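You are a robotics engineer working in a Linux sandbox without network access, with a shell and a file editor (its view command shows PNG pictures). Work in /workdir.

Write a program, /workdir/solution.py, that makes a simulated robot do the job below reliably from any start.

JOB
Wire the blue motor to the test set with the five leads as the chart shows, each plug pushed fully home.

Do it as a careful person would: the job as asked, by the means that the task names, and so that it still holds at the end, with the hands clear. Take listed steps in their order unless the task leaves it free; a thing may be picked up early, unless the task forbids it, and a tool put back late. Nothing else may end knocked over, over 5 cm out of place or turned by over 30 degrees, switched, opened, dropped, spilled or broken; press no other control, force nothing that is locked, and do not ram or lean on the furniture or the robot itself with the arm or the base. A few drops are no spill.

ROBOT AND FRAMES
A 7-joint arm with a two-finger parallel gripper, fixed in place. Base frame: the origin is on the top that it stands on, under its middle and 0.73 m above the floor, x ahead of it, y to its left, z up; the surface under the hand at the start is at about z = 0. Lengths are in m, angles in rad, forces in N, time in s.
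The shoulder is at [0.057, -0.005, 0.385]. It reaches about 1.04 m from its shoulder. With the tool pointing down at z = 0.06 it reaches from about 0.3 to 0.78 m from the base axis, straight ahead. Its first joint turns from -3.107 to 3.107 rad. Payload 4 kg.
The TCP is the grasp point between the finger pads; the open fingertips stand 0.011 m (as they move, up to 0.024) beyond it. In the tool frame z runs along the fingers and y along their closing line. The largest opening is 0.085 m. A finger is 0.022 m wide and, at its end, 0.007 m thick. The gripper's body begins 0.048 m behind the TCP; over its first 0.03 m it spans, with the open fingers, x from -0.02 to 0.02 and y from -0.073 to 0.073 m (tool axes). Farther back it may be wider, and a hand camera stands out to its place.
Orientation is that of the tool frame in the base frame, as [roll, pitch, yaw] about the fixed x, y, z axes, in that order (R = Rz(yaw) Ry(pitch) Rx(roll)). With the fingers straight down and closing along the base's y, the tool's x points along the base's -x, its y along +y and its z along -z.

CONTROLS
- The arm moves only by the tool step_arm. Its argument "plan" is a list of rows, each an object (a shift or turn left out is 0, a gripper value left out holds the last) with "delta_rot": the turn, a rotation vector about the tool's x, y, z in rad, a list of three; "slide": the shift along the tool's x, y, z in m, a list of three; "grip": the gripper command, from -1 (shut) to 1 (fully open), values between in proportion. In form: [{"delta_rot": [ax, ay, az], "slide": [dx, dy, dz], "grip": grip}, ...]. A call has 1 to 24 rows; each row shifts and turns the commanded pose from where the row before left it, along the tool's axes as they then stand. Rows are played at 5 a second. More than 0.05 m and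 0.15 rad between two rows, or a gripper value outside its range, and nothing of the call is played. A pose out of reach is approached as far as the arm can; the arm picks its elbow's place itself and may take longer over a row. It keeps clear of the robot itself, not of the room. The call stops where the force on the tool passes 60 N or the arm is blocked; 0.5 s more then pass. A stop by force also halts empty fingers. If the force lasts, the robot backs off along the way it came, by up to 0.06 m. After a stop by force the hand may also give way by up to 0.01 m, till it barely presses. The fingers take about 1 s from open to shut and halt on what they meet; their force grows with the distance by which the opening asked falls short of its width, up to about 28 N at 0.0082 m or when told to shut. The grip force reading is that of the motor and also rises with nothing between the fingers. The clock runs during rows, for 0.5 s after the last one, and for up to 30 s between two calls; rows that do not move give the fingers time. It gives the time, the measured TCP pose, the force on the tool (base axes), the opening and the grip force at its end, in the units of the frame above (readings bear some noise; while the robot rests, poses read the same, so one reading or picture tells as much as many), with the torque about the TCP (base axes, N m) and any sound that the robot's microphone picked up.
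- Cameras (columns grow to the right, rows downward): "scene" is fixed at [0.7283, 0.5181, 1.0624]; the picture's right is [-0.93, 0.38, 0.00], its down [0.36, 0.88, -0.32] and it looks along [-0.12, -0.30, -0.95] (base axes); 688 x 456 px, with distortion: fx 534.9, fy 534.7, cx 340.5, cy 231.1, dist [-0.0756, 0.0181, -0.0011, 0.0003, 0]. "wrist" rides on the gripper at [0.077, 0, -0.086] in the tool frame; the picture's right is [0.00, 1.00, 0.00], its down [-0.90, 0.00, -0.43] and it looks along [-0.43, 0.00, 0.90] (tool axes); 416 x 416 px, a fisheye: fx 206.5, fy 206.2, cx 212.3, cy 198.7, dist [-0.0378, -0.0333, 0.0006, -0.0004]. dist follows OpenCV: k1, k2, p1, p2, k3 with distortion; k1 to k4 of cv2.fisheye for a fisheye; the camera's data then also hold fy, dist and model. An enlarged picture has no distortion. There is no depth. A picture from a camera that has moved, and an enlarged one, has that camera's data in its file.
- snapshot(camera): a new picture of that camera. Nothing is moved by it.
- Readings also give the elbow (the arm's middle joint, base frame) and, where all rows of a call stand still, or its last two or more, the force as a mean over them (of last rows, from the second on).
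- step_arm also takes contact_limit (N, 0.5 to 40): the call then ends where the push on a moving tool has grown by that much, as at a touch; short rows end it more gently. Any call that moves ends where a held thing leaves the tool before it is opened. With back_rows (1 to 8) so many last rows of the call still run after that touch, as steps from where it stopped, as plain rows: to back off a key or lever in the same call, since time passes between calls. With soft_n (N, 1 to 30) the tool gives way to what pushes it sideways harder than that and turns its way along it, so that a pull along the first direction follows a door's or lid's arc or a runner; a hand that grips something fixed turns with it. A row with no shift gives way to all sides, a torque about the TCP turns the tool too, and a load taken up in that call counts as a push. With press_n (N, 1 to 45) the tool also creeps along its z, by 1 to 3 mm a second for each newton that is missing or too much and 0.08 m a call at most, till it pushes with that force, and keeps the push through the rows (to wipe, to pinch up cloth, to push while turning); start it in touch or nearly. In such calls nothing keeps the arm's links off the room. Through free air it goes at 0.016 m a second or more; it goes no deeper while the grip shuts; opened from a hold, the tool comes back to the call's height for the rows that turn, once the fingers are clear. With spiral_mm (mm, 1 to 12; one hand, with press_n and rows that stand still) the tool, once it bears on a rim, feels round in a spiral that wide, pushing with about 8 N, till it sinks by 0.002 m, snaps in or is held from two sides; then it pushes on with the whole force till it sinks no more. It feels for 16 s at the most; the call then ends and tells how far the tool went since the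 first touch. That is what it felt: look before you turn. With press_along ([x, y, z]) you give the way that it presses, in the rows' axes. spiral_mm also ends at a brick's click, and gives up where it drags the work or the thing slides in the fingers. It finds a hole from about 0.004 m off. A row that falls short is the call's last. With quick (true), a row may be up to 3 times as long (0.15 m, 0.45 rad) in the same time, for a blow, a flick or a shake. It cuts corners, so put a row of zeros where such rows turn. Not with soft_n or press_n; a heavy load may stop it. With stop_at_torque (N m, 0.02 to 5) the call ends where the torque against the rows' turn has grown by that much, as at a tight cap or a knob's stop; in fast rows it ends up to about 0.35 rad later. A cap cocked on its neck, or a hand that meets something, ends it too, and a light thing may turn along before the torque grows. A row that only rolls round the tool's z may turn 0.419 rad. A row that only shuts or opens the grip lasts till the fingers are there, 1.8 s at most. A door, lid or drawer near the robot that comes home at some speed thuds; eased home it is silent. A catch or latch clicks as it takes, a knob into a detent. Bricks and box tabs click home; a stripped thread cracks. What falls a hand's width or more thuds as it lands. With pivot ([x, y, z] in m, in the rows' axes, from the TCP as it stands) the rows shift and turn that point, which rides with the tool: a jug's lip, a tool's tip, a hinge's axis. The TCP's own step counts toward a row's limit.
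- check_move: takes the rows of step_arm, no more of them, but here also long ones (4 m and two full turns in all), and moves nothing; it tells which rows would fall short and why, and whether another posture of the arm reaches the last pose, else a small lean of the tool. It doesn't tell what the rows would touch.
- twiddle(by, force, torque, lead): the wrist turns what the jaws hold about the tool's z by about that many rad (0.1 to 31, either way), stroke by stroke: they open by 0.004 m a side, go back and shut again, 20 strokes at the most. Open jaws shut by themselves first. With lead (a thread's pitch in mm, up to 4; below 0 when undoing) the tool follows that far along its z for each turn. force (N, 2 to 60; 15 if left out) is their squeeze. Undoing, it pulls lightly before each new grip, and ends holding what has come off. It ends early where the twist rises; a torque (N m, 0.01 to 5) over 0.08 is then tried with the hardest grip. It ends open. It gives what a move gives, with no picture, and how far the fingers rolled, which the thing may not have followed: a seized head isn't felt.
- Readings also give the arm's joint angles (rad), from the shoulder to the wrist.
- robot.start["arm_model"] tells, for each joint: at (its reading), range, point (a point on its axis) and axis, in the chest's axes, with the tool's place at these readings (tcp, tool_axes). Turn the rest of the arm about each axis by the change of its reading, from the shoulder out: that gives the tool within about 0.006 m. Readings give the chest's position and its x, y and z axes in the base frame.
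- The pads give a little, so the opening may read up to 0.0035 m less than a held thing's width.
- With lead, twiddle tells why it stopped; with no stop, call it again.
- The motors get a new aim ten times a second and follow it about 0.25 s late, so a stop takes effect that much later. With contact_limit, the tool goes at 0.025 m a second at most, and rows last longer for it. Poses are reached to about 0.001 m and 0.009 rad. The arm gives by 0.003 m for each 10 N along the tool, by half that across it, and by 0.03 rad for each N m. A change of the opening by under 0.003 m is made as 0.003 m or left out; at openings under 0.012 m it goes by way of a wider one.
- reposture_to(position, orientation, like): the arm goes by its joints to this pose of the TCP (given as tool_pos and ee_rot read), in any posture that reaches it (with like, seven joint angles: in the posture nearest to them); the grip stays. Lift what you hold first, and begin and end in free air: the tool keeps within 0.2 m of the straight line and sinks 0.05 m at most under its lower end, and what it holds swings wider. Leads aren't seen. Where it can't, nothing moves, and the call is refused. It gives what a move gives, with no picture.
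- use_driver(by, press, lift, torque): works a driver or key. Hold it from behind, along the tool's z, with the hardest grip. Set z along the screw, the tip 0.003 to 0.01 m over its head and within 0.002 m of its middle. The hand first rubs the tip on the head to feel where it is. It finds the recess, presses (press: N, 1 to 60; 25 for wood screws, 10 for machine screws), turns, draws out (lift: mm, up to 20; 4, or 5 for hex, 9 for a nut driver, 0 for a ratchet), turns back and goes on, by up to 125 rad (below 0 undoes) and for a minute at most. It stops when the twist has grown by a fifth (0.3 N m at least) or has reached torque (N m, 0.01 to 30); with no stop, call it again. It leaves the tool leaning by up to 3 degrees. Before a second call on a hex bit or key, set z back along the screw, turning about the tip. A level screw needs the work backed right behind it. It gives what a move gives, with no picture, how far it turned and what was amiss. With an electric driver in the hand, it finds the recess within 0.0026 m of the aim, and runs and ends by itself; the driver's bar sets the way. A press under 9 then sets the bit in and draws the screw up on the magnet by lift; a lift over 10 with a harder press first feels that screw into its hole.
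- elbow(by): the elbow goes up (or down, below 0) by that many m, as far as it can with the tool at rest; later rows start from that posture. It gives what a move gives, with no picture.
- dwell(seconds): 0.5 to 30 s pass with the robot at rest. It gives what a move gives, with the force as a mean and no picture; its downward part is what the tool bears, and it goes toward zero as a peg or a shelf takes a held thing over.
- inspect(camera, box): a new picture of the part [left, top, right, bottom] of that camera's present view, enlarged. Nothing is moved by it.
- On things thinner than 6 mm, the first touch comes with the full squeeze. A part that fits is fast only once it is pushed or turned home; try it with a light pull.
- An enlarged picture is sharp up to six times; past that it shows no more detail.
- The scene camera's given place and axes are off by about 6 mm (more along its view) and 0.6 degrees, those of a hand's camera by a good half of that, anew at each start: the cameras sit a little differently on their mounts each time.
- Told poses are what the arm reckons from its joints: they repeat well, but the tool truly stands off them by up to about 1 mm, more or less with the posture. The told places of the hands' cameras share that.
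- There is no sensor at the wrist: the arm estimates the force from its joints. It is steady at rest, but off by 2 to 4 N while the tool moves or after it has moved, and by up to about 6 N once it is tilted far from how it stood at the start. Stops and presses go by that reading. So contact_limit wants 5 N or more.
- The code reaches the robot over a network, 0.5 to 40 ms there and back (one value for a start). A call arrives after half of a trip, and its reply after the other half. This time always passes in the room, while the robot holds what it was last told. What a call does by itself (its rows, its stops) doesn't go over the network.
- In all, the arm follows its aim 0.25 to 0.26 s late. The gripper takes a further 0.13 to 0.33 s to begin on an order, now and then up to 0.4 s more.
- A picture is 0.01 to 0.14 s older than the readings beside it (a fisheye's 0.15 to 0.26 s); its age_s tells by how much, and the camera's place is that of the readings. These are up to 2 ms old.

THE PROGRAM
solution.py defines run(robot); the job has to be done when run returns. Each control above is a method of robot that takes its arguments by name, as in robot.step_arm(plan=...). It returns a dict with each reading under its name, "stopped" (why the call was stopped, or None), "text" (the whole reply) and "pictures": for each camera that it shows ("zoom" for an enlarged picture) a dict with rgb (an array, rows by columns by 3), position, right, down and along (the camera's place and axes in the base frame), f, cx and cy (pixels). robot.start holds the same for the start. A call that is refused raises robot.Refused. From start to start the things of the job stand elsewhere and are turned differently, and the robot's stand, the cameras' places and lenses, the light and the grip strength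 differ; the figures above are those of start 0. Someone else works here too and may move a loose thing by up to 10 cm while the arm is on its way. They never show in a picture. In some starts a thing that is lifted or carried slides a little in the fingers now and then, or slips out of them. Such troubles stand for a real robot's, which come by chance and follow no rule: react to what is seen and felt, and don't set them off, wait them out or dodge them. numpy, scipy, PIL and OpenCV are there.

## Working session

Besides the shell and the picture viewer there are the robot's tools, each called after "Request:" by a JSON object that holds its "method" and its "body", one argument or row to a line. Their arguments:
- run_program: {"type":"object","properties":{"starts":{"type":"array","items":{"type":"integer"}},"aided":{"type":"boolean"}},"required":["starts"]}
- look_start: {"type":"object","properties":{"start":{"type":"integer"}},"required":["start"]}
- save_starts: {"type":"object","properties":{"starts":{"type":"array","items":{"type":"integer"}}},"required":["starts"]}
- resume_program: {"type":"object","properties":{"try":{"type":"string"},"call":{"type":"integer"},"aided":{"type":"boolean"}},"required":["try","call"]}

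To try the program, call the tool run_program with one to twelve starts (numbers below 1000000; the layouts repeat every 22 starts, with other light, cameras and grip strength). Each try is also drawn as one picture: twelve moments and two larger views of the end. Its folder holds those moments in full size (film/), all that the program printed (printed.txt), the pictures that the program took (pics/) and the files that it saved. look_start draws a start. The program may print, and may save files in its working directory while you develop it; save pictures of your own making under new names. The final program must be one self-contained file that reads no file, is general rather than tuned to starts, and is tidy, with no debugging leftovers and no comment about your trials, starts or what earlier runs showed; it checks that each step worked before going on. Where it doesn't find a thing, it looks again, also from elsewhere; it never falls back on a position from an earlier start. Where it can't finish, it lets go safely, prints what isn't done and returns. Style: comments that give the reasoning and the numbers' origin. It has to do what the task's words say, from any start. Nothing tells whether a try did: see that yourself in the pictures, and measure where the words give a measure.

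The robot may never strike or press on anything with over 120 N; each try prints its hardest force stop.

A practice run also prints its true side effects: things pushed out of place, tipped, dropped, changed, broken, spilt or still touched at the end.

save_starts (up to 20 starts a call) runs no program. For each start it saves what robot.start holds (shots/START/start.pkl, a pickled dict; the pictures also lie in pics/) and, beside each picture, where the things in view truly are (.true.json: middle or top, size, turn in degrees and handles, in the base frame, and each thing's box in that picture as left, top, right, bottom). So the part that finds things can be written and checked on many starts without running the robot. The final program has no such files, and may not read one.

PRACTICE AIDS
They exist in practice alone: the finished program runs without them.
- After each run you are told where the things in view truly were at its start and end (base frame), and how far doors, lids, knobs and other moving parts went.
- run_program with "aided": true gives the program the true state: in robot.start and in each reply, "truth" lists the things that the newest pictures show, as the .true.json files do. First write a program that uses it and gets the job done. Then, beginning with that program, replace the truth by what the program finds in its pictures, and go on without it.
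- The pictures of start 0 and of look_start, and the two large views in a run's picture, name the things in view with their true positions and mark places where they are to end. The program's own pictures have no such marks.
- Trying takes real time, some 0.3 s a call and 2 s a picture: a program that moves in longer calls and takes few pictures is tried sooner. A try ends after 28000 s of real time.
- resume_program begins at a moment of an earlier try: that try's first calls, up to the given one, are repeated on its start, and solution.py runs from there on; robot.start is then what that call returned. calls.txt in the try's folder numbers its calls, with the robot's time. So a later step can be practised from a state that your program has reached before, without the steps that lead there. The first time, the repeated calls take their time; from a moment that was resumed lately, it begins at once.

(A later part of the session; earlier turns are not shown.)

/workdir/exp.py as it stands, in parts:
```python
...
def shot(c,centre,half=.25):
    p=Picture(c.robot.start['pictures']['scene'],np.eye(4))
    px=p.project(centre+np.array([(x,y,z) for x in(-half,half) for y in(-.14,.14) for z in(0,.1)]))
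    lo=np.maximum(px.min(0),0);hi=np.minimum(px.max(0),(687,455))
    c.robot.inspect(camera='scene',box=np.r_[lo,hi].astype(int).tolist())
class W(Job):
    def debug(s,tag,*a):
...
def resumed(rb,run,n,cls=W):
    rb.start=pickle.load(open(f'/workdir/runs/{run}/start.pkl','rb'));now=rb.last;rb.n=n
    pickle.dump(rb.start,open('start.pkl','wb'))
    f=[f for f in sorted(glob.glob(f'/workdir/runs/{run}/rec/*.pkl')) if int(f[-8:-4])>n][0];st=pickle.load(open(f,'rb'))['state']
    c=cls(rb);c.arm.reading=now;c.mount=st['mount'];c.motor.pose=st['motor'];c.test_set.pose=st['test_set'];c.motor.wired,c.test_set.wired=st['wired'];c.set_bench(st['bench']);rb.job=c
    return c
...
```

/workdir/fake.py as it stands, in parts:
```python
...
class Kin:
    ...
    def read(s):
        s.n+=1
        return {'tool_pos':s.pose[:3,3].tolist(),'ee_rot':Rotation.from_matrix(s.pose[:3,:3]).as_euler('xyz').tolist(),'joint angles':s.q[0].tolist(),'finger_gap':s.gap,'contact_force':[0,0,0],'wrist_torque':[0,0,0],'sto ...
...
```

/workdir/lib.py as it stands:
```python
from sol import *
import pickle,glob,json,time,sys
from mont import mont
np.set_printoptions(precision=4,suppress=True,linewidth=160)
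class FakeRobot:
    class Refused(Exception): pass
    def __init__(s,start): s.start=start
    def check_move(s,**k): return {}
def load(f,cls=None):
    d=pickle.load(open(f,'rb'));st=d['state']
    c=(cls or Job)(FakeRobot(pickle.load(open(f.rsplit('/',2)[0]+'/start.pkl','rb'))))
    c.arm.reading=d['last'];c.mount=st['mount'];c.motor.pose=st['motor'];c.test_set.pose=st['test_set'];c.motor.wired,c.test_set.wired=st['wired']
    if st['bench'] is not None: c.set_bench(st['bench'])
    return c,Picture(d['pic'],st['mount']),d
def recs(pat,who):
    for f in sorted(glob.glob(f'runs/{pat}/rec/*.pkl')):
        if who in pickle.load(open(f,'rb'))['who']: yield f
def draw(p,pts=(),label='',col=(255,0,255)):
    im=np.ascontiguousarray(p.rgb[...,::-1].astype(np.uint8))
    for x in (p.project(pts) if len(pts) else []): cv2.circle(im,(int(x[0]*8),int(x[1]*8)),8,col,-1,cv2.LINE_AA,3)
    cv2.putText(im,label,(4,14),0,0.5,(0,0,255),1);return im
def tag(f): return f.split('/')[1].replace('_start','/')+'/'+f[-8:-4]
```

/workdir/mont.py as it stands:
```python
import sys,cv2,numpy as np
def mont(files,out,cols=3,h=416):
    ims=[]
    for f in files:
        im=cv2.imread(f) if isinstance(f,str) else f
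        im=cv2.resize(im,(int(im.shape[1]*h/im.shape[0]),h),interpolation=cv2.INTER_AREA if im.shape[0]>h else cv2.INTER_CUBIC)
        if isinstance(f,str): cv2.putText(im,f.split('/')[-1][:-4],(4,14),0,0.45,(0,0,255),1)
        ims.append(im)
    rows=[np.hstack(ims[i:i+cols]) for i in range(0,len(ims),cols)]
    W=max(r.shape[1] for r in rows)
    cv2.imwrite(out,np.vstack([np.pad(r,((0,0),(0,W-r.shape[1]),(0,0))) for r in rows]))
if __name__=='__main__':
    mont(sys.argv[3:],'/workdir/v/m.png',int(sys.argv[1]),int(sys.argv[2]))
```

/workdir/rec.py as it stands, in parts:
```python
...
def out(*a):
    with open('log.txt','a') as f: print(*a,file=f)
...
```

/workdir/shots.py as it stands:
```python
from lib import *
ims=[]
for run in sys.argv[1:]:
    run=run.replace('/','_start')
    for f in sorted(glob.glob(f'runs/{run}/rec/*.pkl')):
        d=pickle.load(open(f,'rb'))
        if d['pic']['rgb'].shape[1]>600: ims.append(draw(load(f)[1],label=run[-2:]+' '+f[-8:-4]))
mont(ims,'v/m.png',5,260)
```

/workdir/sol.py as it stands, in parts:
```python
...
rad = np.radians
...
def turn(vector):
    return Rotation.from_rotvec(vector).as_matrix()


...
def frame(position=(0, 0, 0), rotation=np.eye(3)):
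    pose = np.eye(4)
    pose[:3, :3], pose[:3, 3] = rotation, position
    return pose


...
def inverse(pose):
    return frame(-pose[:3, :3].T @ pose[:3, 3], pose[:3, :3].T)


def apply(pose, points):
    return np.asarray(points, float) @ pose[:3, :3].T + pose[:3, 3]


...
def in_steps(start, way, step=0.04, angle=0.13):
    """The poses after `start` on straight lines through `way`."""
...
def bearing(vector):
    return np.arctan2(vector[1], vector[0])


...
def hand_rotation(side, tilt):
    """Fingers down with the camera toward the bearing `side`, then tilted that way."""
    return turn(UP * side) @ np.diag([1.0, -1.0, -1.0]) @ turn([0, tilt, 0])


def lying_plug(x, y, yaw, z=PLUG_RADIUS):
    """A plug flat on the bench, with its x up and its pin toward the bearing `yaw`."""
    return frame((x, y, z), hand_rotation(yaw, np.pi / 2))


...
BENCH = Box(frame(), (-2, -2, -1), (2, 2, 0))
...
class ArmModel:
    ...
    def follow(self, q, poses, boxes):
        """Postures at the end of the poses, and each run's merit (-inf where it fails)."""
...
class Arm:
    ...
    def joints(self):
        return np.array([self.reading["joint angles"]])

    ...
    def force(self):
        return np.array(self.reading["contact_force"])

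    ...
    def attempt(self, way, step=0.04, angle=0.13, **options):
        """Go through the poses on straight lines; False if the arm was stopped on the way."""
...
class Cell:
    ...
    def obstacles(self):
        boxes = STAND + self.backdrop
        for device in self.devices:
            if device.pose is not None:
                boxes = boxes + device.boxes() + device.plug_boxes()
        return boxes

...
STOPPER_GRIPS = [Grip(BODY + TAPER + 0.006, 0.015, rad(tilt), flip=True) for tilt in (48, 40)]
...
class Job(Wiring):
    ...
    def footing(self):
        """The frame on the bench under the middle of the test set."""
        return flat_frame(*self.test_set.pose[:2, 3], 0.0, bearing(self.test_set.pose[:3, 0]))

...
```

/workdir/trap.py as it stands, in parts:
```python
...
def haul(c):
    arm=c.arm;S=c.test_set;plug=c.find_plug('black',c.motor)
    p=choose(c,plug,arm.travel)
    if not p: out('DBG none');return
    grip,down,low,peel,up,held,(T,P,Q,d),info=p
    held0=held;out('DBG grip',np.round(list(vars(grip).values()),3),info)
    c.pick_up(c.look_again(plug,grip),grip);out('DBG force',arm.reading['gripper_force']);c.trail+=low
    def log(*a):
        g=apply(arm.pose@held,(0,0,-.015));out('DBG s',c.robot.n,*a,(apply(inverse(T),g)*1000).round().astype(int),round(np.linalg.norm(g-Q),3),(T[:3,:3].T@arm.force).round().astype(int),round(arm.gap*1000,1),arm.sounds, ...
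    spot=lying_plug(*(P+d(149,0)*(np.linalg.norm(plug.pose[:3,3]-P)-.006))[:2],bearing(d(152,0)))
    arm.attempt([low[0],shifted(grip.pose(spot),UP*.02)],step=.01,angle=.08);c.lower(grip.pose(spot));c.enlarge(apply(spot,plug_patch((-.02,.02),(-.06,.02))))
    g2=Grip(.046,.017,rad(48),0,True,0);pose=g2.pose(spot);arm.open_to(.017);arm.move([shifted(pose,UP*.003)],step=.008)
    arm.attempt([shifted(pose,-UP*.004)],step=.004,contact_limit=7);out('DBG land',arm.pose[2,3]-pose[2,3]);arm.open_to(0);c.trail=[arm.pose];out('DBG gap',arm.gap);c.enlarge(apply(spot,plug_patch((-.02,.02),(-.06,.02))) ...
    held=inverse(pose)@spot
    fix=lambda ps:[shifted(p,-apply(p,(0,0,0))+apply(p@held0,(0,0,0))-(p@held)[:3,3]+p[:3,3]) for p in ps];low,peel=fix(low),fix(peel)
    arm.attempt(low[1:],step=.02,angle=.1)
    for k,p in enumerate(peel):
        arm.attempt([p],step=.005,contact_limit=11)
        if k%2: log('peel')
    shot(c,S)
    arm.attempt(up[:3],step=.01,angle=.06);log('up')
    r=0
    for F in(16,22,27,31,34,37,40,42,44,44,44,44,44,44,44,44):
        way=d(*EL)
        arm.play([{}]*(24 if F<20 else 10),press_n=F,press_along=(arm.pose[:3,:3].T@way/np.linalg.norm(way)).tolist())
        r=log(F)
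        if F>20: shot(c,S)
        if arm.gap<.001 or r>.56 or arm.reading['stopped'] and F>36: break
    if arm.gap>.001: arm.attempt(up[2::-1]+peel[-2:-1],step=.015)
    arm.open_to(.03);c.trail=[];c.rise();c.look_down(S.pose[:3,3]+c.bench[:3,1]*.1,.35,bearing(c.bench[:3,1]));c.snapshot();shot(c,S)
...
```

View /workdir/v/m.png

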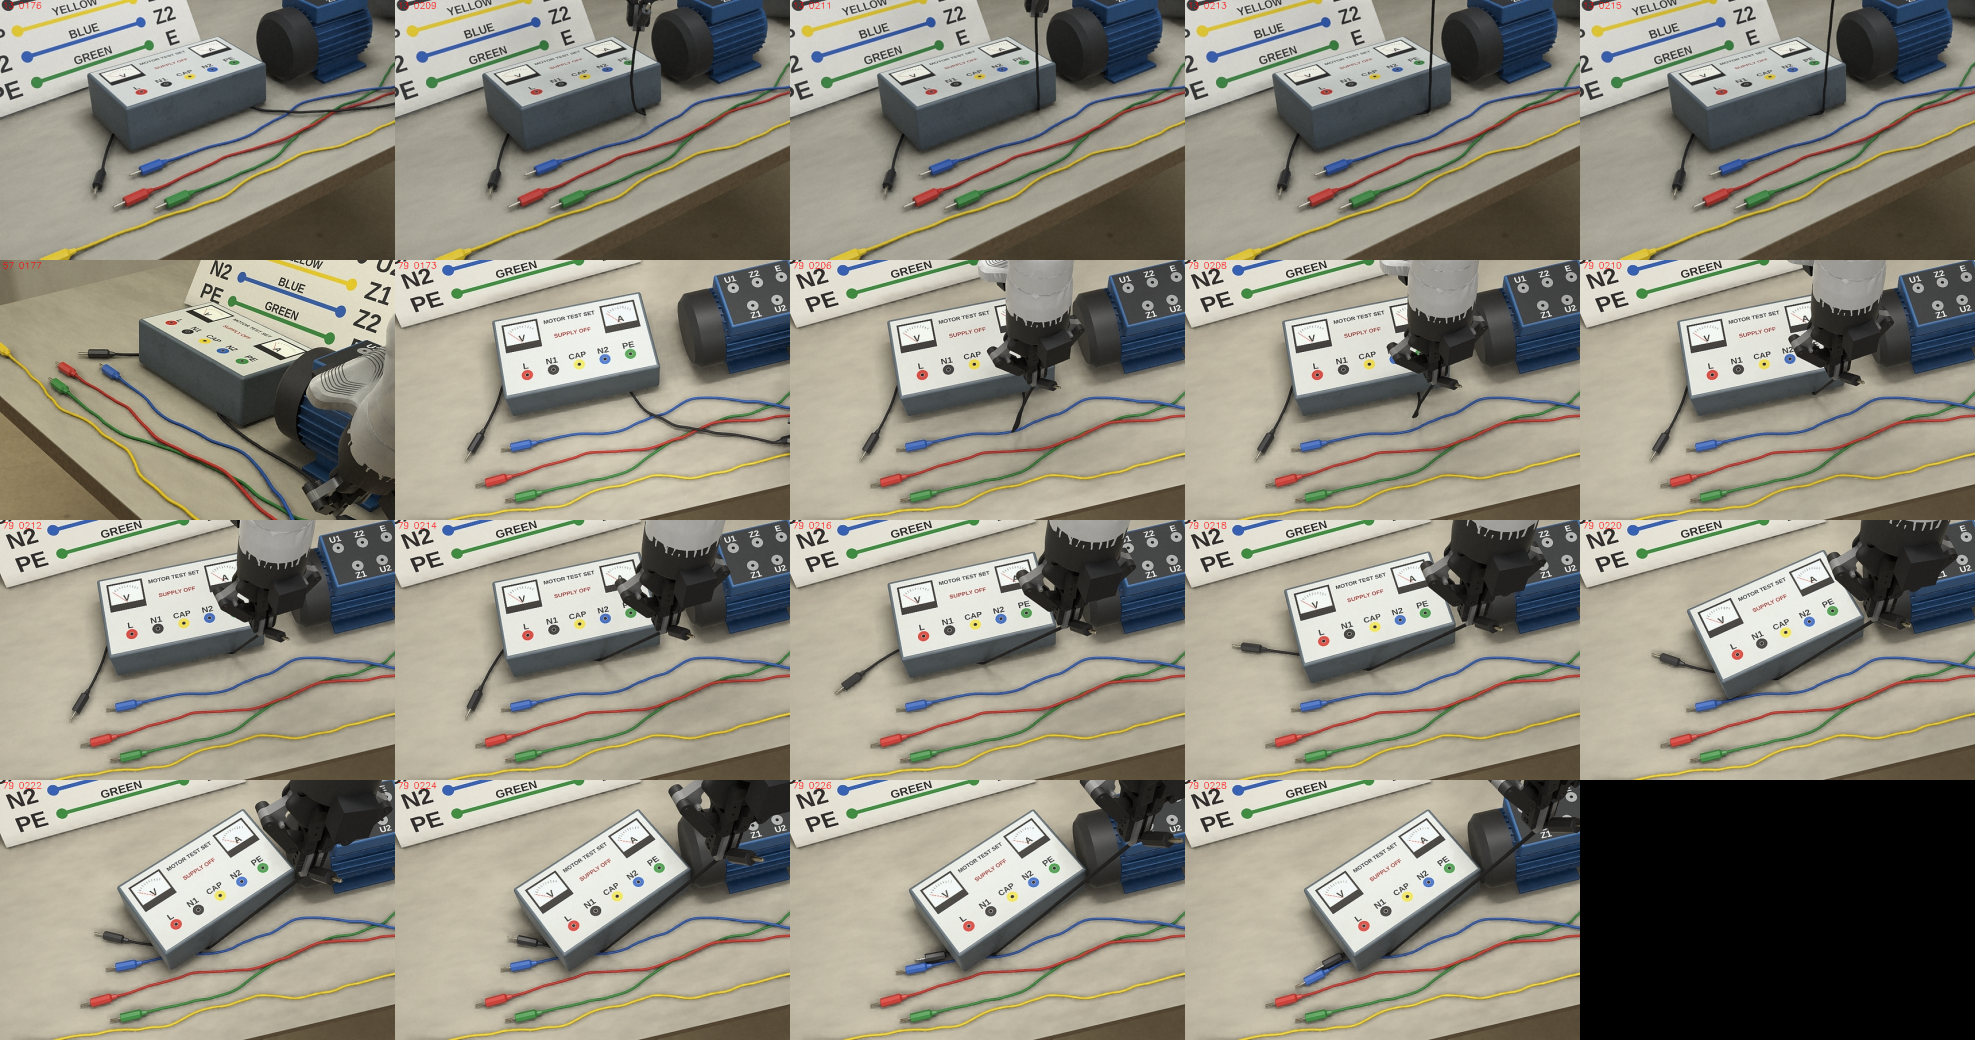

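```bash
cd /workdir && cat > t4.py <<'E'
from lib import *
ims=[]
for n in (216,218,222,224,226,228):
    im=load(f'runs/048_start79/rec/{n:04d}.pkl')[2]['pic']['rgb'];h,w=im.shape[:2]
    ims.append(cv2.resize(im[int(h*.4):int(h*.9),int(w*.08):int(w*.6),::-1],None,fx=1.6,fy=1.6,interpolation=cv2.INTER_CUBIC))
cv2.imwrite('v/m.png',np.vstack([np.hstack(ims[:3]),np.hstack(ims[3:])]))
E
python t4.py; grep -A3 "^21[0-4] step" runs/048_start13/log.txt | cut -c1-150 | head -12; tail -3 runs/048_start57/log.txt | cut -c1-100
```

```text
210 step t 280.1 p [0.5816, 0.2862, 0.228] F [-1.1, -1.5, -7.5] gap 0.0029 q [0.2, 0.8, -0.6, 1.4, -2.5, -1.0, 0.2] xpr>/trouble_in/sling/attempt/play
DBG slung 0.228 [-1 -2 -8] 0.0029 
211 pic zoom f 1134.5 ble_in/unprop/<genexpr>/trouble_in/sling
212 step t 282.2 p [0.5858, 0.2998, 0.2612] F [-2.6, -2.3, -9.9] gap 0.0029 q [0.2, 0.8, -0.6, 1.3, -2.6, -1.0, 0.1] xpr>/trouble_in/sling/attempt/pla
DBG slung 0.261 [ -3  -2 -10] 0.0029 
213 pic zoom f 1134.5 ble_in/unprop/<genexpr>/trouble_in/sling
214 step t 284.7 p [0.5819, 0.305, 0.2634] F [0.5, -0.5, -5.6] gap 0.0029 q [0.3, 0.8, -0.6, 1.3, -2.6, -1.1, 0.1] xpr>/trouble_in/sling/attempt/play 
DBG slung 0.263 [ 0  0 -6] 0.0029 stopped in row 7: the arm was blocked; the commanded pose is now the measured one
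215 pic zoom f 1134.5 ble_in/unprop/<genexpr>/trouble_in/sling
216 step t 290.2 p [0.5811, 0.2676, 0.1828] F [0.8, 2.1, -0.3] gap 0.0029 q [0.1, 0.9, -0.6, 1.5, -2.5, -0.9, 0.2] uble_in/sling/recover/attempt/play 
293 pic wrist f 206.5 work/trouble_in/survey/snapshot
DBG ===== height [0.6121 0.1388 0.0722]
DBG ===== END 0 t 396.7 real 311
```

View /workdir/v/m.png

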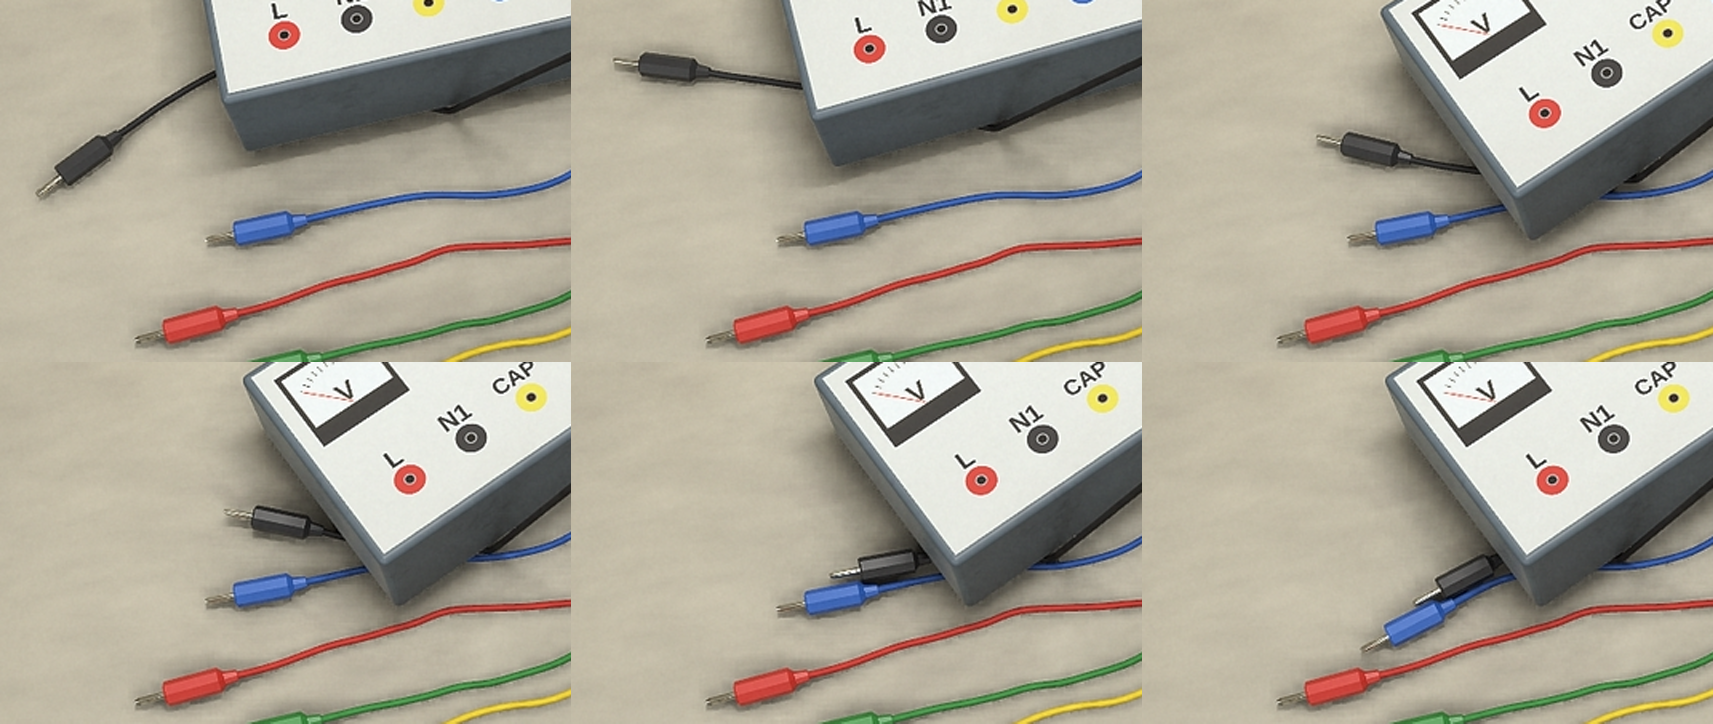

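```bash
cd /workdir && cat > res.py <<'E'
from exp import *
def go(rb):
    c=resumed(rb,'048_start79',215);arm=c.arm;T=c.footing()
    grip=STOPPER_GRIPS[0];p0=lying_plug(0,0,0);held=inverse(grip.pose(p0))@p0
    root=apply(T,(.02,.07,0));pt=lambda:apply(arm.pose@held,(0,0,-grip.back))
    L=np.linalg.norm(pt()-root);out('DBG L',L)
    def at(length,az,el,side):
        a=bearing(T[:3,0]);pull=hand_rotation(a+rad(az),rad(90+el))[:,2]
        R=turn(pull*rad(side-az))@hand_rotation(a+rad(az),rad(90+el-14))
        return frame(root+length*pull+R@(0,0,grip.back),R)@inverse(held)
    AZ,EL=15,78
    best=[]
    for side in range(0,91,15):
        way=[at(L-.015,110,80,(95+side)/2),at(L-.015,AZ,EL,side),at(.56,AZ,EL,side)]
        best.append((round(float(arm.model.follow(arm.joints,in_steps(arm.pose,way),c.obstacles()+[BENCH])[1][0]),2),side,way))
    out('DBG',[b[:2] for b in best]);way=max(best,key=lambda b:min(b[0],.5)-b[1]/500)[2]
    arm.attempt(way[:2],step=.015,angle=.08);c.debug('shot')
    for pose in in_steps(way[1],way[2:],step=.02):
        ok=arm.attempt([pose],step=.004,contact_limit=40)
        out('DBG s',rb.n,(apply(inverse(T),pt())*1000).round().astype(int),(T[:3,:3].T@arm.force).round().astype(int),arm.gap,(arm.reading['stopped'] or '')[:44],arm.sounds)
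        c.debug('shot')
        if not ok or np.linalg.norm(arm.force)>38: break
E
```

```text
(no output)
```

Request:
{"method": "resume_program", "body": {
  "try": "048_start79",
  "call": 215,
  "aided": true
}}

```text
start 79: the program ran to its end; ended at 291 s after 7 calls; force stops 0; side effects: te black lead b is still touched; te black lead is still touched; picture: runs/049_start79/film.png
truly, at the start (base frame, m): red test lead middle [0.47, 0.303, 0.003]; red plug middle [0.779, 0.307, 0.006], turned -80.0 degrees; red plug middle [0.16, 0.306, 0.006], turned 84.0 degrees; black test lead middle [0.55, 0.184, 0.002]; black plug middle [0.852, 0.115, 0.006], turned -104.0 degrees; black plug middle [0.248, 0.25, 0.011], turned -62.0 degrees; yellow test lead middle [0.593, 0.362, 0.002]; yellow plug middle [0.902, 0.351, 0.006], turned 61.0 degrees; yellow plug middle [0.283, 0.372, 0.006], turned 49.0 degrees; blue test lead middle [0.428, 0.27, 0.003]; blue plug middle [0.733, 0.26, 0.006], turned 102.0 degrees; blue plug middle [0.127, 0.27, 0.006], turned 94.0 degrees; green test lead middle [0.435, 0.295, 0.002]; green plug middle [0.738, 0.341, 0.006], turned 64.0 degrees; green plug middle [0.137, 0.221, 0.006], turned 69.0 degrees; blue motor middle [0.326, 0.154, 0.069], turned -179.0 degrees
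truly, at the end (base frame, m): red test lead middle [0.47, 0.303, 0.003]; red plug middle [0.779, 0.307, 0.006], turned -81.0 degrees; red plug middle [0.16, 0.306, 0.006], turned 85.0 degrees; black test lead middle [0.678, 0.206, 0.114]; black plug middle [0.824, 0.199, 0.006], turned 121.0 degrees; black plug middle [0.728, 0.236, 0.375], turned -167.0 degrees; yellow test lead middle [0.593, 0.362, 0.002]; yellow plug middle [0.902, 0.351, 0.006], turned 60.0 degrees; yellow plug middle [0.283, 0.372, 0.006], turned 48.0 degrees; blue test lead middle [0.428, 0.27, 0.003]; blue plug middle [0.733, 0.26, 0.006], turned 99.0 degrees; blue plug middle [0.126, 0.27, 0.006], turned 96.0 degrees; green test lead middle [0.435, 0.295, 0.002]; green plug middle [0.738, 0.341, 0.006], turned 71.0 degrees; green plug middle [0.137, 0.221, 0.006], turned 94.0 degrees; motor test set middle [0.611, 0.142, 0.037], turned -179.0 degrees
```

```bash
cd /workdir && grep -h "^DBG" runs/049_*/log.txt | cut -c5-140;  python shots.py 049/79
```

```text
L 0.3694904022918957
[(-inf, 0), (-inf, 15), (-inf, 30), (-inf, 45), (-inf, 60), (-inf, 75), (-inf, 90)]
s 219 [ 94  91 347] [ -4  -1 -15] 0.002  
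s 221 [ 94  92 345] [ -3   0 -12] 0.002 stopped in row 10: the arm was blocked (hand 
===== END 0 t 290.7 real 21
```

View /workdir/v/m.png

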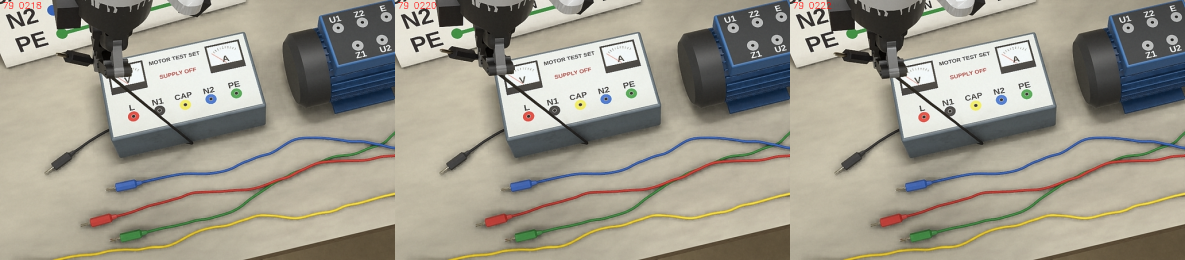

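```bash
cd /workdir && python - <<'E'
s=open('res.py').read()
s=s.replace("def at(length,az,el,side):","def at(length,az,el,side,off=68):").replace("rad(90+el-14)","rad(90+el-42+off)")
s=s.replace("at(L-.015,110,80,(95+side)/2)","at(L-.015,110,80,(95+side)/2,48)").replace("AZ,EL=15,78","AZ,EL=20,80").replace("range(0,91,15)","range(-15,91,15)")
s=s.replace("b[1]/500","abs(b[1]-20)/500")
s=s.replace("arm.sounds)","arm.sounds,arm.joints.round(1))")
open('res.py','w').write(s)
E
```

```text
(no output)
```

Request:
{"method": "resume_program", "body": {
  "try": "048_start79",
  "call": 215,
  "aided": true
}}

```text
start 79: the program ran to its end; ended at 304 s after 25 calls; force stops 0; side effects: te black lead b is still touched; te black lead is still touched; picture: runs/050_start79/film.png
truly, at the start (base frame, m): red test lead middle [0.47, 0.303, 0.003]; red plug middle [0.779, 0.307, 0.006], turned -80.0 degrees; red plug middle [0.16, 0.306, 0.006], turned 84.0 degrees; black test lead middle [0.55, 0.184, 0.002]; black plug middle [0.852, 0.115, 0.006], turned -104.0 degrees; black plug middle [0.248, 0.25, 0.011], turned -62.0 degrees; yellow test lead middle [0.593, 0.362, 0.002]; yellow plug middle [0.902, 0.351, 0.006], turned 61.0 degrees; yellow plug middle [0.283, 0.372, 0.006], turned 49.0 degrees; blue test lead middle [0.428, 0.27, 0.003]; blue plug middle [0.733, 0.26, 0.006], turned 102.0 degrees; blue plug middle [0.127, 0.27, 0.006], turned 94.0 degrees; green test lead middle [0.435, 0.295, 0.002]; green plug middle [0.738, 0.341, 0.006], turned 64.0 degrees; green plug middle [0.137, 0.221, 0.006], turned 69.0 degrees; blue motor middle [0.326, 0.154, 0.069], turned -179.0 degrees
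truly, at the end (base frame, m): red test lead middle [0.47, 0.303, 0.003]; red plug middle [0.779, 0.307, 0.006], turned -81.0 degrees; red plug middle [0.16, 0.306, 0.006], turned 85.0 degrees; black test lead middle [0.709, 0.223, 0.278]; black plug middle [0.759, 0.185, 0.031], turned 89.0 degrees; black plug middle [0.719, 0.25, 0.589], turned 178.0 degrees; yellow test lead middle [0.593, 0.362, 0.002]; yellow plug middle [0.902, 0.351, 0.006], turned 60.0 degrees; yellow plug middle [0.283, 0.372, 0.006], turned 48.0 degrees; blue test lead middle [0.428, 0.27, 0.003]; blue plug middle [0.733, 0.26, 0.006], turned 99.0 degrees; blue plug middle [0.126, 0.27, 0.006], turned 96.0 degrees; green test lead middle [0.435, 0.295, 0.002]; green plug middle [0.738, 0.341, 0.006], turned 71.0 degrees; green plug middle [0.137, 0.221, 0.006], turned 94.0 degrees
```

```bash
cd /workdir && grep -h "^DBG" runs/050_*/log.txt | cut -c5-160;  python shots.py 050/79
```

```text
L 0.3694904022918957
[(-inf, -15), (-inf, 0), (-inf, 15), (-inf, 30), (-inf, 45), (-inf, 60), (-inf, 75), (-inf, 90)]
s 219 [ 81  93 367] [ -3   0 -26] 0.0024   [[ 1.3  0.8  1.   1.7 -2.6 -0.4 -1.3]]
s 221 [ 82  93 384] [ -2  -1 -29] 0.0024   [[ 1.3  0.8  1.   1.6 -2.6 -0.4 -1.3]]
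s 223 [ 87  94 403] [ -3  -1 -29] 0.0024   [[ 1.3  0.7  1.   1.6 -2.6 -0.4 -1.3]]
s 225 [ 92  94 429] [ -1   1 -25] 0.0024   [[ 1.3  0.7  1.   1.6 -2.6 -0.5 -1.3]]
s 227 [ 93  96 439] [ -1   0 -28] 0.0024   [[ 1.3  0.7  1.   1.5 -2.6 -0.5 -1.2]]
s 229 [ 96  95 460] [ -2  -2 -30] 0.0024   [[ 1.3  0.7  0.9  1.5 -2.6 -0.6 -1.2]]
s 231 [ 99 100 480] [  0  -1 -28] 0.0024   [[ 1.2  0.6  0.9  1.4 -2.6 -0.6 -1.1]]
s 233 [102  99 496] [ -1  -1 -27] 0.0024   [[ 1.2  0.6  0.9  1.4 -2.6 -0.7 -1.1]]
s 235 [105 101 517] [ -1   0 -27] 0.0024   [[ 1.2  0.6  0.9  1.3 -2.7 -0.7 -1.1]]
s 237 [107 103 529] [ -1   0 -30] 0.0024   [[ 1.2  0.6  0.9  1.3 -2.7 -0.7 -1. ]]
s 239 [111 103 554] [  1  -1 -28] 0.0024   [[ 1.2  0.6  0.8  1.2 -2.7 -0.8 -1. ]]
===== END 0 t 304.4 real 53
```

View /workdir/v/m.png

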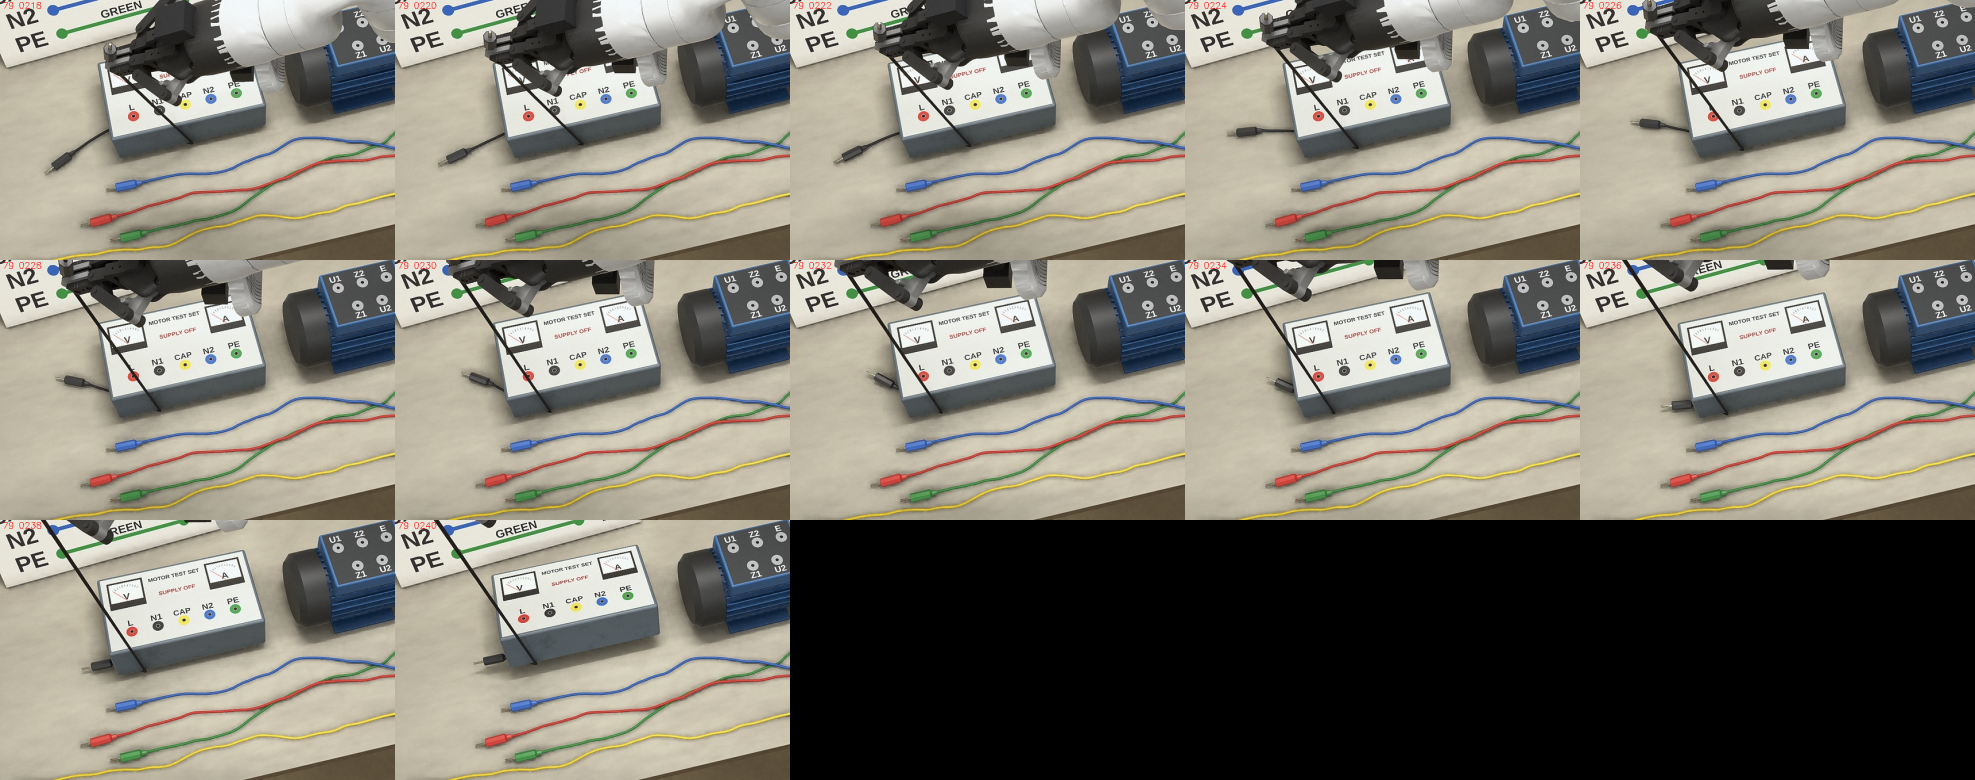

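```bash
cd /workdir && python - <<'E'
s=open('res.py').read()
s=s.replace("AZ,EL=20,80","AZ,EL=20,72")
i=s.index("    for pose in in_steps(way[1]")
s=s[:i]+'''    side=max(best,key=lambda b:min(b[0],.5)-abs(b[1]-20)/500)[1]
    for L in [.40,.44,.47,.50,.52]+[.49,.525]*4+[.49,.535,.55]:
        ok=arm.attempt([at(L,AZ,EL,side)],step=.004,contact_limit=40)
        out('DBG s',rb.n,L,(apply(inverse(T),pt())*1000).round().astype(int),(T[:3,:3].T@arm.force).round().astype(int),arm.gap,(arm.reading['stopped'] or '')[:44],arm.sounds)
        if L!=.49: c.debug('shot')
        if not ok or np.linalg.norm(arm.force)>38: break
'''
open('res.py','w').write(s)
E
```

```text
(no output)
```

Request:
{"method": "resume_program", "body": {
  "try": "048_start79",
  "call": 215,
  "aided": true
}}

```text
start 79: the program ran to its end; ended at 288 s after 5 calls; force stops 0; side effects: te black lead b is still touched; te black lead is still touched; picture: runs/051_start79/film.png
truly, at the start (base frame, m): red test lead middle [0.47, 0.303, 0.003]; red plug middle [0.779, 0.307, 0.006], turned -80.0 degrees; red plug middle [0.16, 0.306, 0.006], turned 84.0 degrees; black test lead middle [0.55, 0.184, 0.002]; black plug middle [0.852, 0.115, 0.006], turned -104.0 degrees; black plug middle [0.248, 0.25, 0.011], turned -62.0 degrees; yellow test lead middle [0.593, 0.362, 0.002]; yellow plug middle [0.902, 0.351, 0.006], turned 61.0 degrees; yellow plug middle [0.283, 0.372, 0.006], turned 49.0 degrees; blue test lead middle [0.428, 0.27, 0.003]; blue plug middle [0.733, 0.26, 0.006], turned 102.0 degrees; blue plug middle [0.127, 0.27, 0.006], turned 94.0 degrees; green test lead middle [0.435, 0.295, 0.002]; green plug middle [0.738, 0.341, 0.006], turned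 64.0 degrees; green plug middle [0.137, 0.221, 0.006], turned 69.0 degrees; blue motor middle [0.326, 0.154, 0.069], turned -179.0 degrees
truly, at the end (base frame, m): red test lead middle [0.47, 0.303, 0.003]; red plug middle [0.779, 0.307, 0.006], turned -81.0 degrees; red plug middle [0.16, 0.306, 0.006], turned 85.0 degrees; black test lead middle [0.682, 0.208, 0.113]; black plug middle [0.824, 0.199, 0.006], turned 116.0 degrees; black plug middle [0.721, 0.237, 0.376], turned -140.0 degrees; yellow test lead middle [0.593, 0.362, 0.002]; yellow plug middle [0.902, 0.351, 0.006], turned 60.0 degrees; yellow plug middle [0.283, 0.372, 0.006], turned 48.0 degrees; blue test lead middle [0.428, 0.27, 0.003]; blue plug middle [0.733, 0.26, 0.006], turned 99.0 degrees; blue plug middle [0.126, 0.27, 0.006], turned 96.0 degrees; green test lead middle [0.435, 0.295, 0.002]; green plug middle [0.738, 0.341, 0.006], turned 71.0 degrees; green plug middle [0.137, 0.221, 0.006], turned 94.0 degrees; motor test set middle [0.611, 0.142, 0.037], turned -179.0 degrees
```

```bash
cd /workdir && grep -h "^DBG" runs/051_*/log.txt | cut -c5-160;  python shots.py 051/79
```

```text
L 0.3694904022918957
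[(0.28, -15), (-inf, 0), (-inf, 15), (0.36, 30), (0.32, 45), (-inf, 60), (-inf, 75), (-inf, 90)]
s 219 0.4 [106  97 340] [ -3   0 -13] 0.0024 stopped in row 12: the arm was blocked; the  
===== END 0 t 287.8 real 16
```

View /workdir/v/m.png

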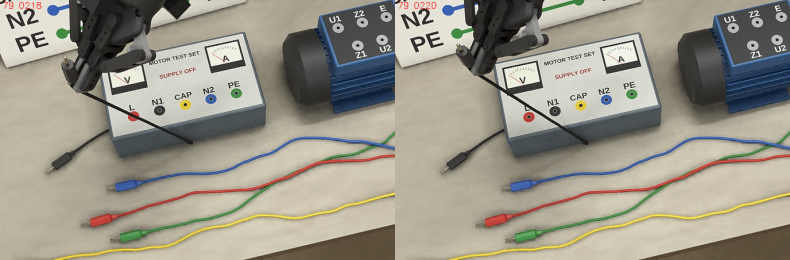

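```bash
cd /workdir && python - <<'E'
s=open('res.py').read()
s=s.replace("off=68","off=74").replace("range(-15,91,15)","(-15,)").replace("AZ,EL=20,72","AZ,EL=20,73")
s=s.replace("arm.sounds)","arm.sounds,arm.joints.round(1))")
open('res.py','w').write(s)
E
```

```text
(no output)
```

Request:
{"method": "resume_program", "body": {
  "try": "048_start79",
  "call": 215,
  "aided": true
}}

```text
start 79: the program ran to its end; ended at 297 s after 11 calls; force stops 0; side effects: te black lead b is still touched; te black lead is still touched; picture: runs/052_start79/film.png
truly, at the start (base frame, m): red test lead middle [0.47, 0.303, 0.003]; red plug middle [0.779, 0.307, 0.006], turned -80.0 degrees; red plug middle [0.16, 0.306, 0.006], turned 84.0 degrees; black test lead middle [0.55, 0.184, 0.002]; black plug middle [0.852, 0.115, 0.006], turned -104.0 degrees; black plug middle [0.248, 0.25, 0.011], turned -62.0 degrees; yellow test lead middle [0.593, 0.362, 0.002]; yellow plug middle [0.902, 0.351, 0.006], turned 61.0 degrees; yellow plug middle [0.283, 0.372, 0.006], turned 49.0 degrees; blue test lead middle [0.428, 0.27, 0.003]; blue plug middle [0.733, 0.26, 0.006], turned 102.0 degrees; blue plug middle [0.127, 0.27, 0.006], turned 94.0 degrees; green test lead middle [0.435, 0.295, 0.002]; green plug middle [0.738, 0.341, 0.006], turned 64.0 degrees; green plug middle [0.137, 0.221, 0.006], turned 69.0 degrees; blue motor middle [0.326, 0.154, 0.069], turned -179.0 degrees
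truly, at the end (base frame, m): red test lead middle [0.47, 0.303, 0.003]; red plug middle [0.779, 0.307, 0.006], turned -81.0 degrees; red plug middle [0.16, 0.306, 0.006], turned 85.0 degrees; black test lead middle [0.727, 0.228, 0.194]; black plug middle [0.782, 0.135, 0.007], turned 57.0 degrees; black plug middle [0.764, 0.274, 0.489], turned 180.0 degrees; yellow test lead middle [0.593, 0.362, 0.002]; yellow plug middle [0.902, 0.351, 0.006], turned 60.0 degrees; yellow plug middle [0.283, 0.372, 0.006], turned 48.0 degrees; blue test lead middle [0.428, 0.27, 0.003]; blue plug middle [0.733, 0.26, 0.006], turned 99.0 degrees; blue plug middle [0.126, 0.27, 0.006], turned 96.0 degrees; green test lead middle [0.435, 0.295, 0.002]; green plug middle [0.738, 0.341, 0.006], turned 71.0 degrees; green plug middle [0.137, 0.221, 0.006], turned 94.0 degrees
```

```bash
cd /workdir && grep -h "^DBG" runs/052_*/log.txt | cut -c5-160;  python shots.py 052/79
```

```text
L 0.3694904022918957
[(-inf, -15)]
s 219 0.4 [129 112 381] [ -6  -3 -22] 0.0024   [[ 1.2  0.8  0.9  1.4 -2.6 -0.5 -1.2]]
s 221 0.44 [139 113 417] [ -5  -2 -28] 0.0024   [[ 1.1  0.8  0.8  1.4 -2.6 -0.6 -1.2]]
s 223 0.47 [148 117 452] [ -3  -1 -28] 0.0024   [[ 1.1  0.8  0.8  1.3 -2.6 -0.7 -1.1]]
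s 225 0.5 [154 124 456] [ -2  -1 -13] 0.0024 stopped in row 8: the arm was blocked; the c  [[ 1.   0.8  0.7  1.2 -2.6 -0.7 -1. ]]
===== END 0 t 297.2 real 36
```

View /workdir/v/m.png

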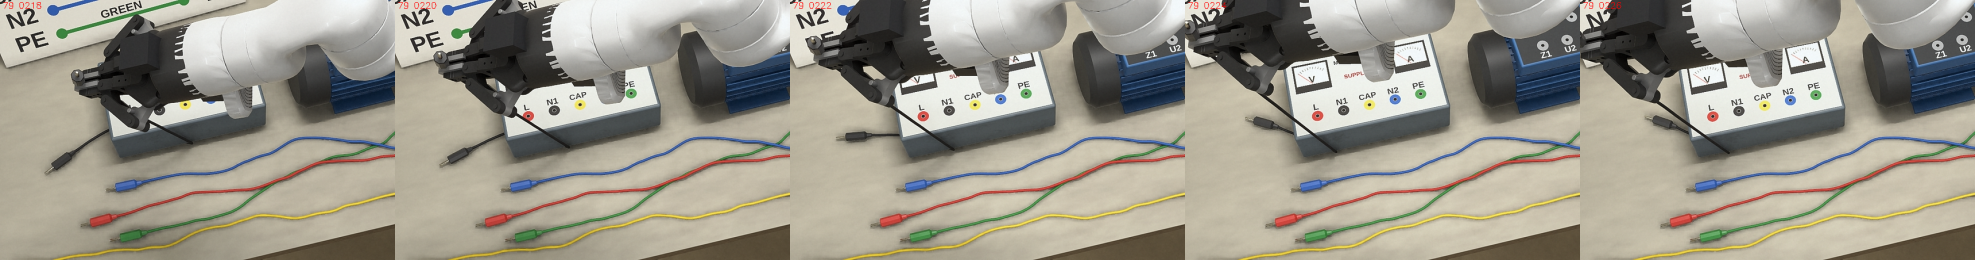

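```bash
cd /workdir && python - <<'E'
s=open('res.py').read()
s=s.replace("AZ,EL=20,73","AZ,EL=20,80").replace("off=74","off=70")
i=s.index("    for L in [")
s=s[:i]+'''    plan=[(.45,AZ,EL,0),(.5,AZ,EL,0),(.53,AZ,EL,1)]
    for k in range(3):
        plan+=[(.5,AZ,EL,0),(.535,AZ,EL,0),(.5,AZ,EL,0),(.535,AZ,EL,0),(.49,AZ,76,0),(.53,30,76,0),(.49,AZ,EL,0),(.535,AZ,EL,1)]
    for k in range(2):
        plan+=[(.535,60,76,0),(.535,-20,80,0),(.53,60,76,0),(.53,-20,80,0),(.535,AZ,EL,1)]
    for L,az,el,pic in plan:
        ok=arm.attempt([at(L,az,el,side)],step=.006,contact_limit=40)
        if pic or not ok: out('DBG s',rb.n,L,(apply(inverse(T),pt())*1000).round().astype(int),(T[:3,:3].T@arm.force).round().astype(int),arm.gap,(arm.reading['stopped'] or '')[:44],arm.sounds)
        if pic: shot(c,apply(T,(.13,.06,0)),.07)
'''
open('res.py','w').write(s)
s=open('exp.py').read()
s=s.replace("for y in(-.14,.14)","for y in(-half*.56,half*.56)").replace("for z in(0,.1)","for z in(0,half*.4)")
open('exp.py','w').write(s)
E
```

```text
(no output)
```

Request:
{"method": "resume_program", "body": {
  "try": "048_start79",
  "call": 215,
  "aided": true
}}

```text
start 79: the program ran to its end; ended at 398 s after 49 calls; force stops 0; side effects: te black lead b is still touched; te black lead is still touched; picture: runs/053_start79/film.png
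truly, at the start (base frame, m): red test lead middle [0.47, 0.303, 0.003]; red plug middle [0.779, 0.307, 0.006], turned -80.0 degrees; red plug middle [0.16, 0.306, 0.006], turned 84.0 degrees; black test lead middle [0.55, 0.184, 0.002]; black plug middle [0.852, 0.115, 0.006], turned -104.0 degrees; black plug middle [0.248, 0.25, 0.011], turned -62.0 degrees; yellow test lead middle [0.593, 0.362, 0.002]; yellow plug middle [0.902, 0.351, 0.006], turned 61.0 degrees; yellow plug middle [0.283, 0.372, 0.006], turned 49.0 degrees; blue test lead middle [0.428, 0.27, 0.003]; blue plug middle [0.733, 0.26, 0.006], turned 102.0 degrees; blue plug middle [0.127, 0.27, 0.006], turned 94.0 degrees; green test lead middle [0.435, 0.295, 0.002]; green plug middle [0.738, 0.341, 0.006], turned 64.0 degrees; green plug middle [0.137, 0.221, 0.006], turned 69.0 degrees; blue motor middle [0.326, 0.154, 0.069], turned -179.0 degrees
truly, at the end (base frame, m): red test lead middle [0.47, 0.303, 0.003]; red plug middle [0.779, 0.307, 0.006], turned -81.0 degrees; red plug middle [0.16, 0.306, 0.006], turned 85.0 degrees; black test lead middle [0.709, 0.226, 0.25]; black plug middle [0.758, 0.204, 0.007], turned 91.0 degrees; black plug middle [0.714, 0.249, 0.56], turned 177.0 degrees; yellow test lead middle [0.593, 0.362, 0.002]; yellow plug middle [0.902, 0.351, 0.006], turned 60.0 degrees; yellow plug middle [0.283, 0.372, 0.006], turned 48.0 degrees; blue test lead middle [0.428, 0.27, 0.003]; blue plug middle [0.733, 0.26, 0.006], turned 99.0 degrees; blue plug middle [0.126, 0.27, 0.006], turned 96.0 degrees; green test lead middle [0.435, 0.295, 0.002]; green plug middle [0.738, 0.341, 0.006], turned 71.0 degrees; green plug middle [0.137, 0.221, 0.006], turned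 94.0 degrees
```

```bash
cd /workdir && grep -h "^DBG" runs/053_*/log.txt | cut -c5-130; cat > t4.py <<'E'
from lib import *
ims=[draw(load(f)[1],label=f[-8:-4]) for f in sorted(glob.glob(f'runs/{sys.argv[1]}/rec/*.pkl'))]
mont(ims,'v/m.png',4,260)
E
python t4.py 053_start79
```

```text
L 0.3694904022918957
[(-inf, -15)]
s 222 0.53 [106 102 522] [  1  -2 -28] 0.0024  
s 231 0.535 [108 100 519] [ -1   0 -18] 0.0024  
s 240 0.535 [106 101 519] [  1  -1 -18] 0.0024  
s 249 0.535 [107 101 519] [  0   0 -18] 0.0024  
s 256 0.535 [107 101 526] [  0  -1 -21] 0.0024  
s 263 0.535 [107 101 526] [  0  -1 -18] 0.0024  
===== END 0 t 397.8 real 252
```

View /workdir/v/m.png

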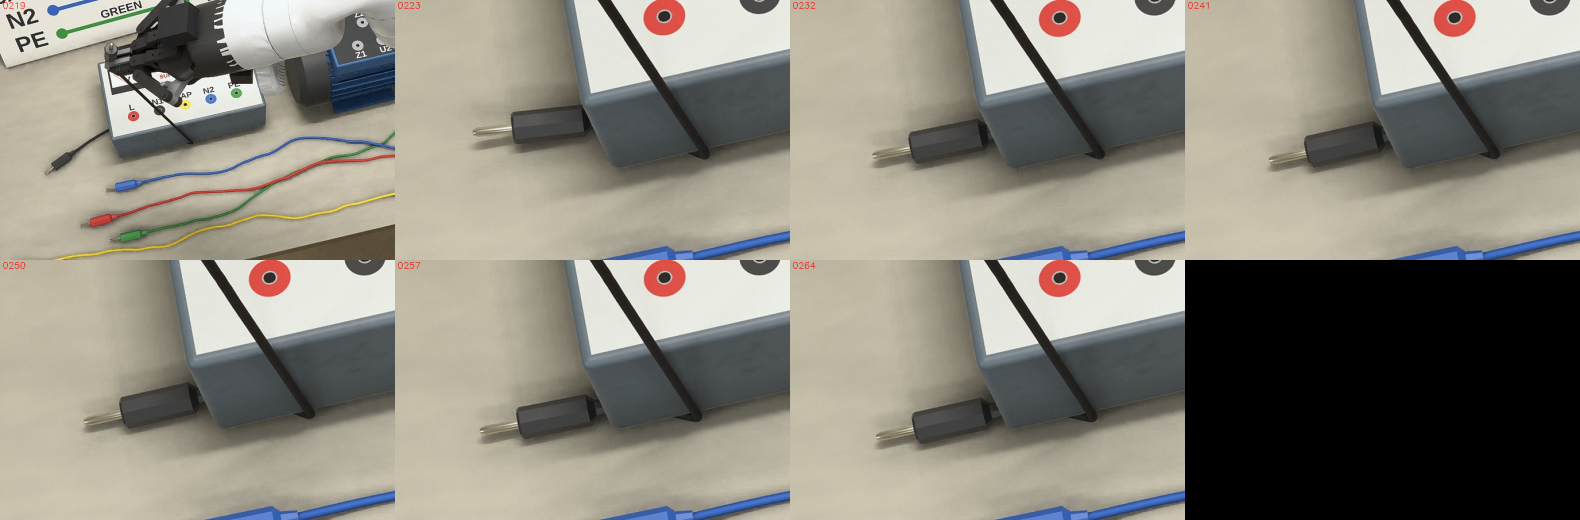

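```bash
cd /workdir && python - <<'E'
s=open('res.py').read()
i=s.index("    for k in range(3):");j=s.index("    for L,az,el,pic")
s=s[:i]+'''    for k,L in enumerate(np.arange(.535,.57,.004)):
        az,el=((50,76),(20,80))[k%2]
        plan+=[(L-.035,az,el,0),(L,az,el,1)]
'''+s[j:]
s=s.replace("step=.006","step=.008")
s+="        if pic and abs(arm.force[2])<6: break\n"
open('res.py','w').write(s)
E
```

```text
(no output)
```

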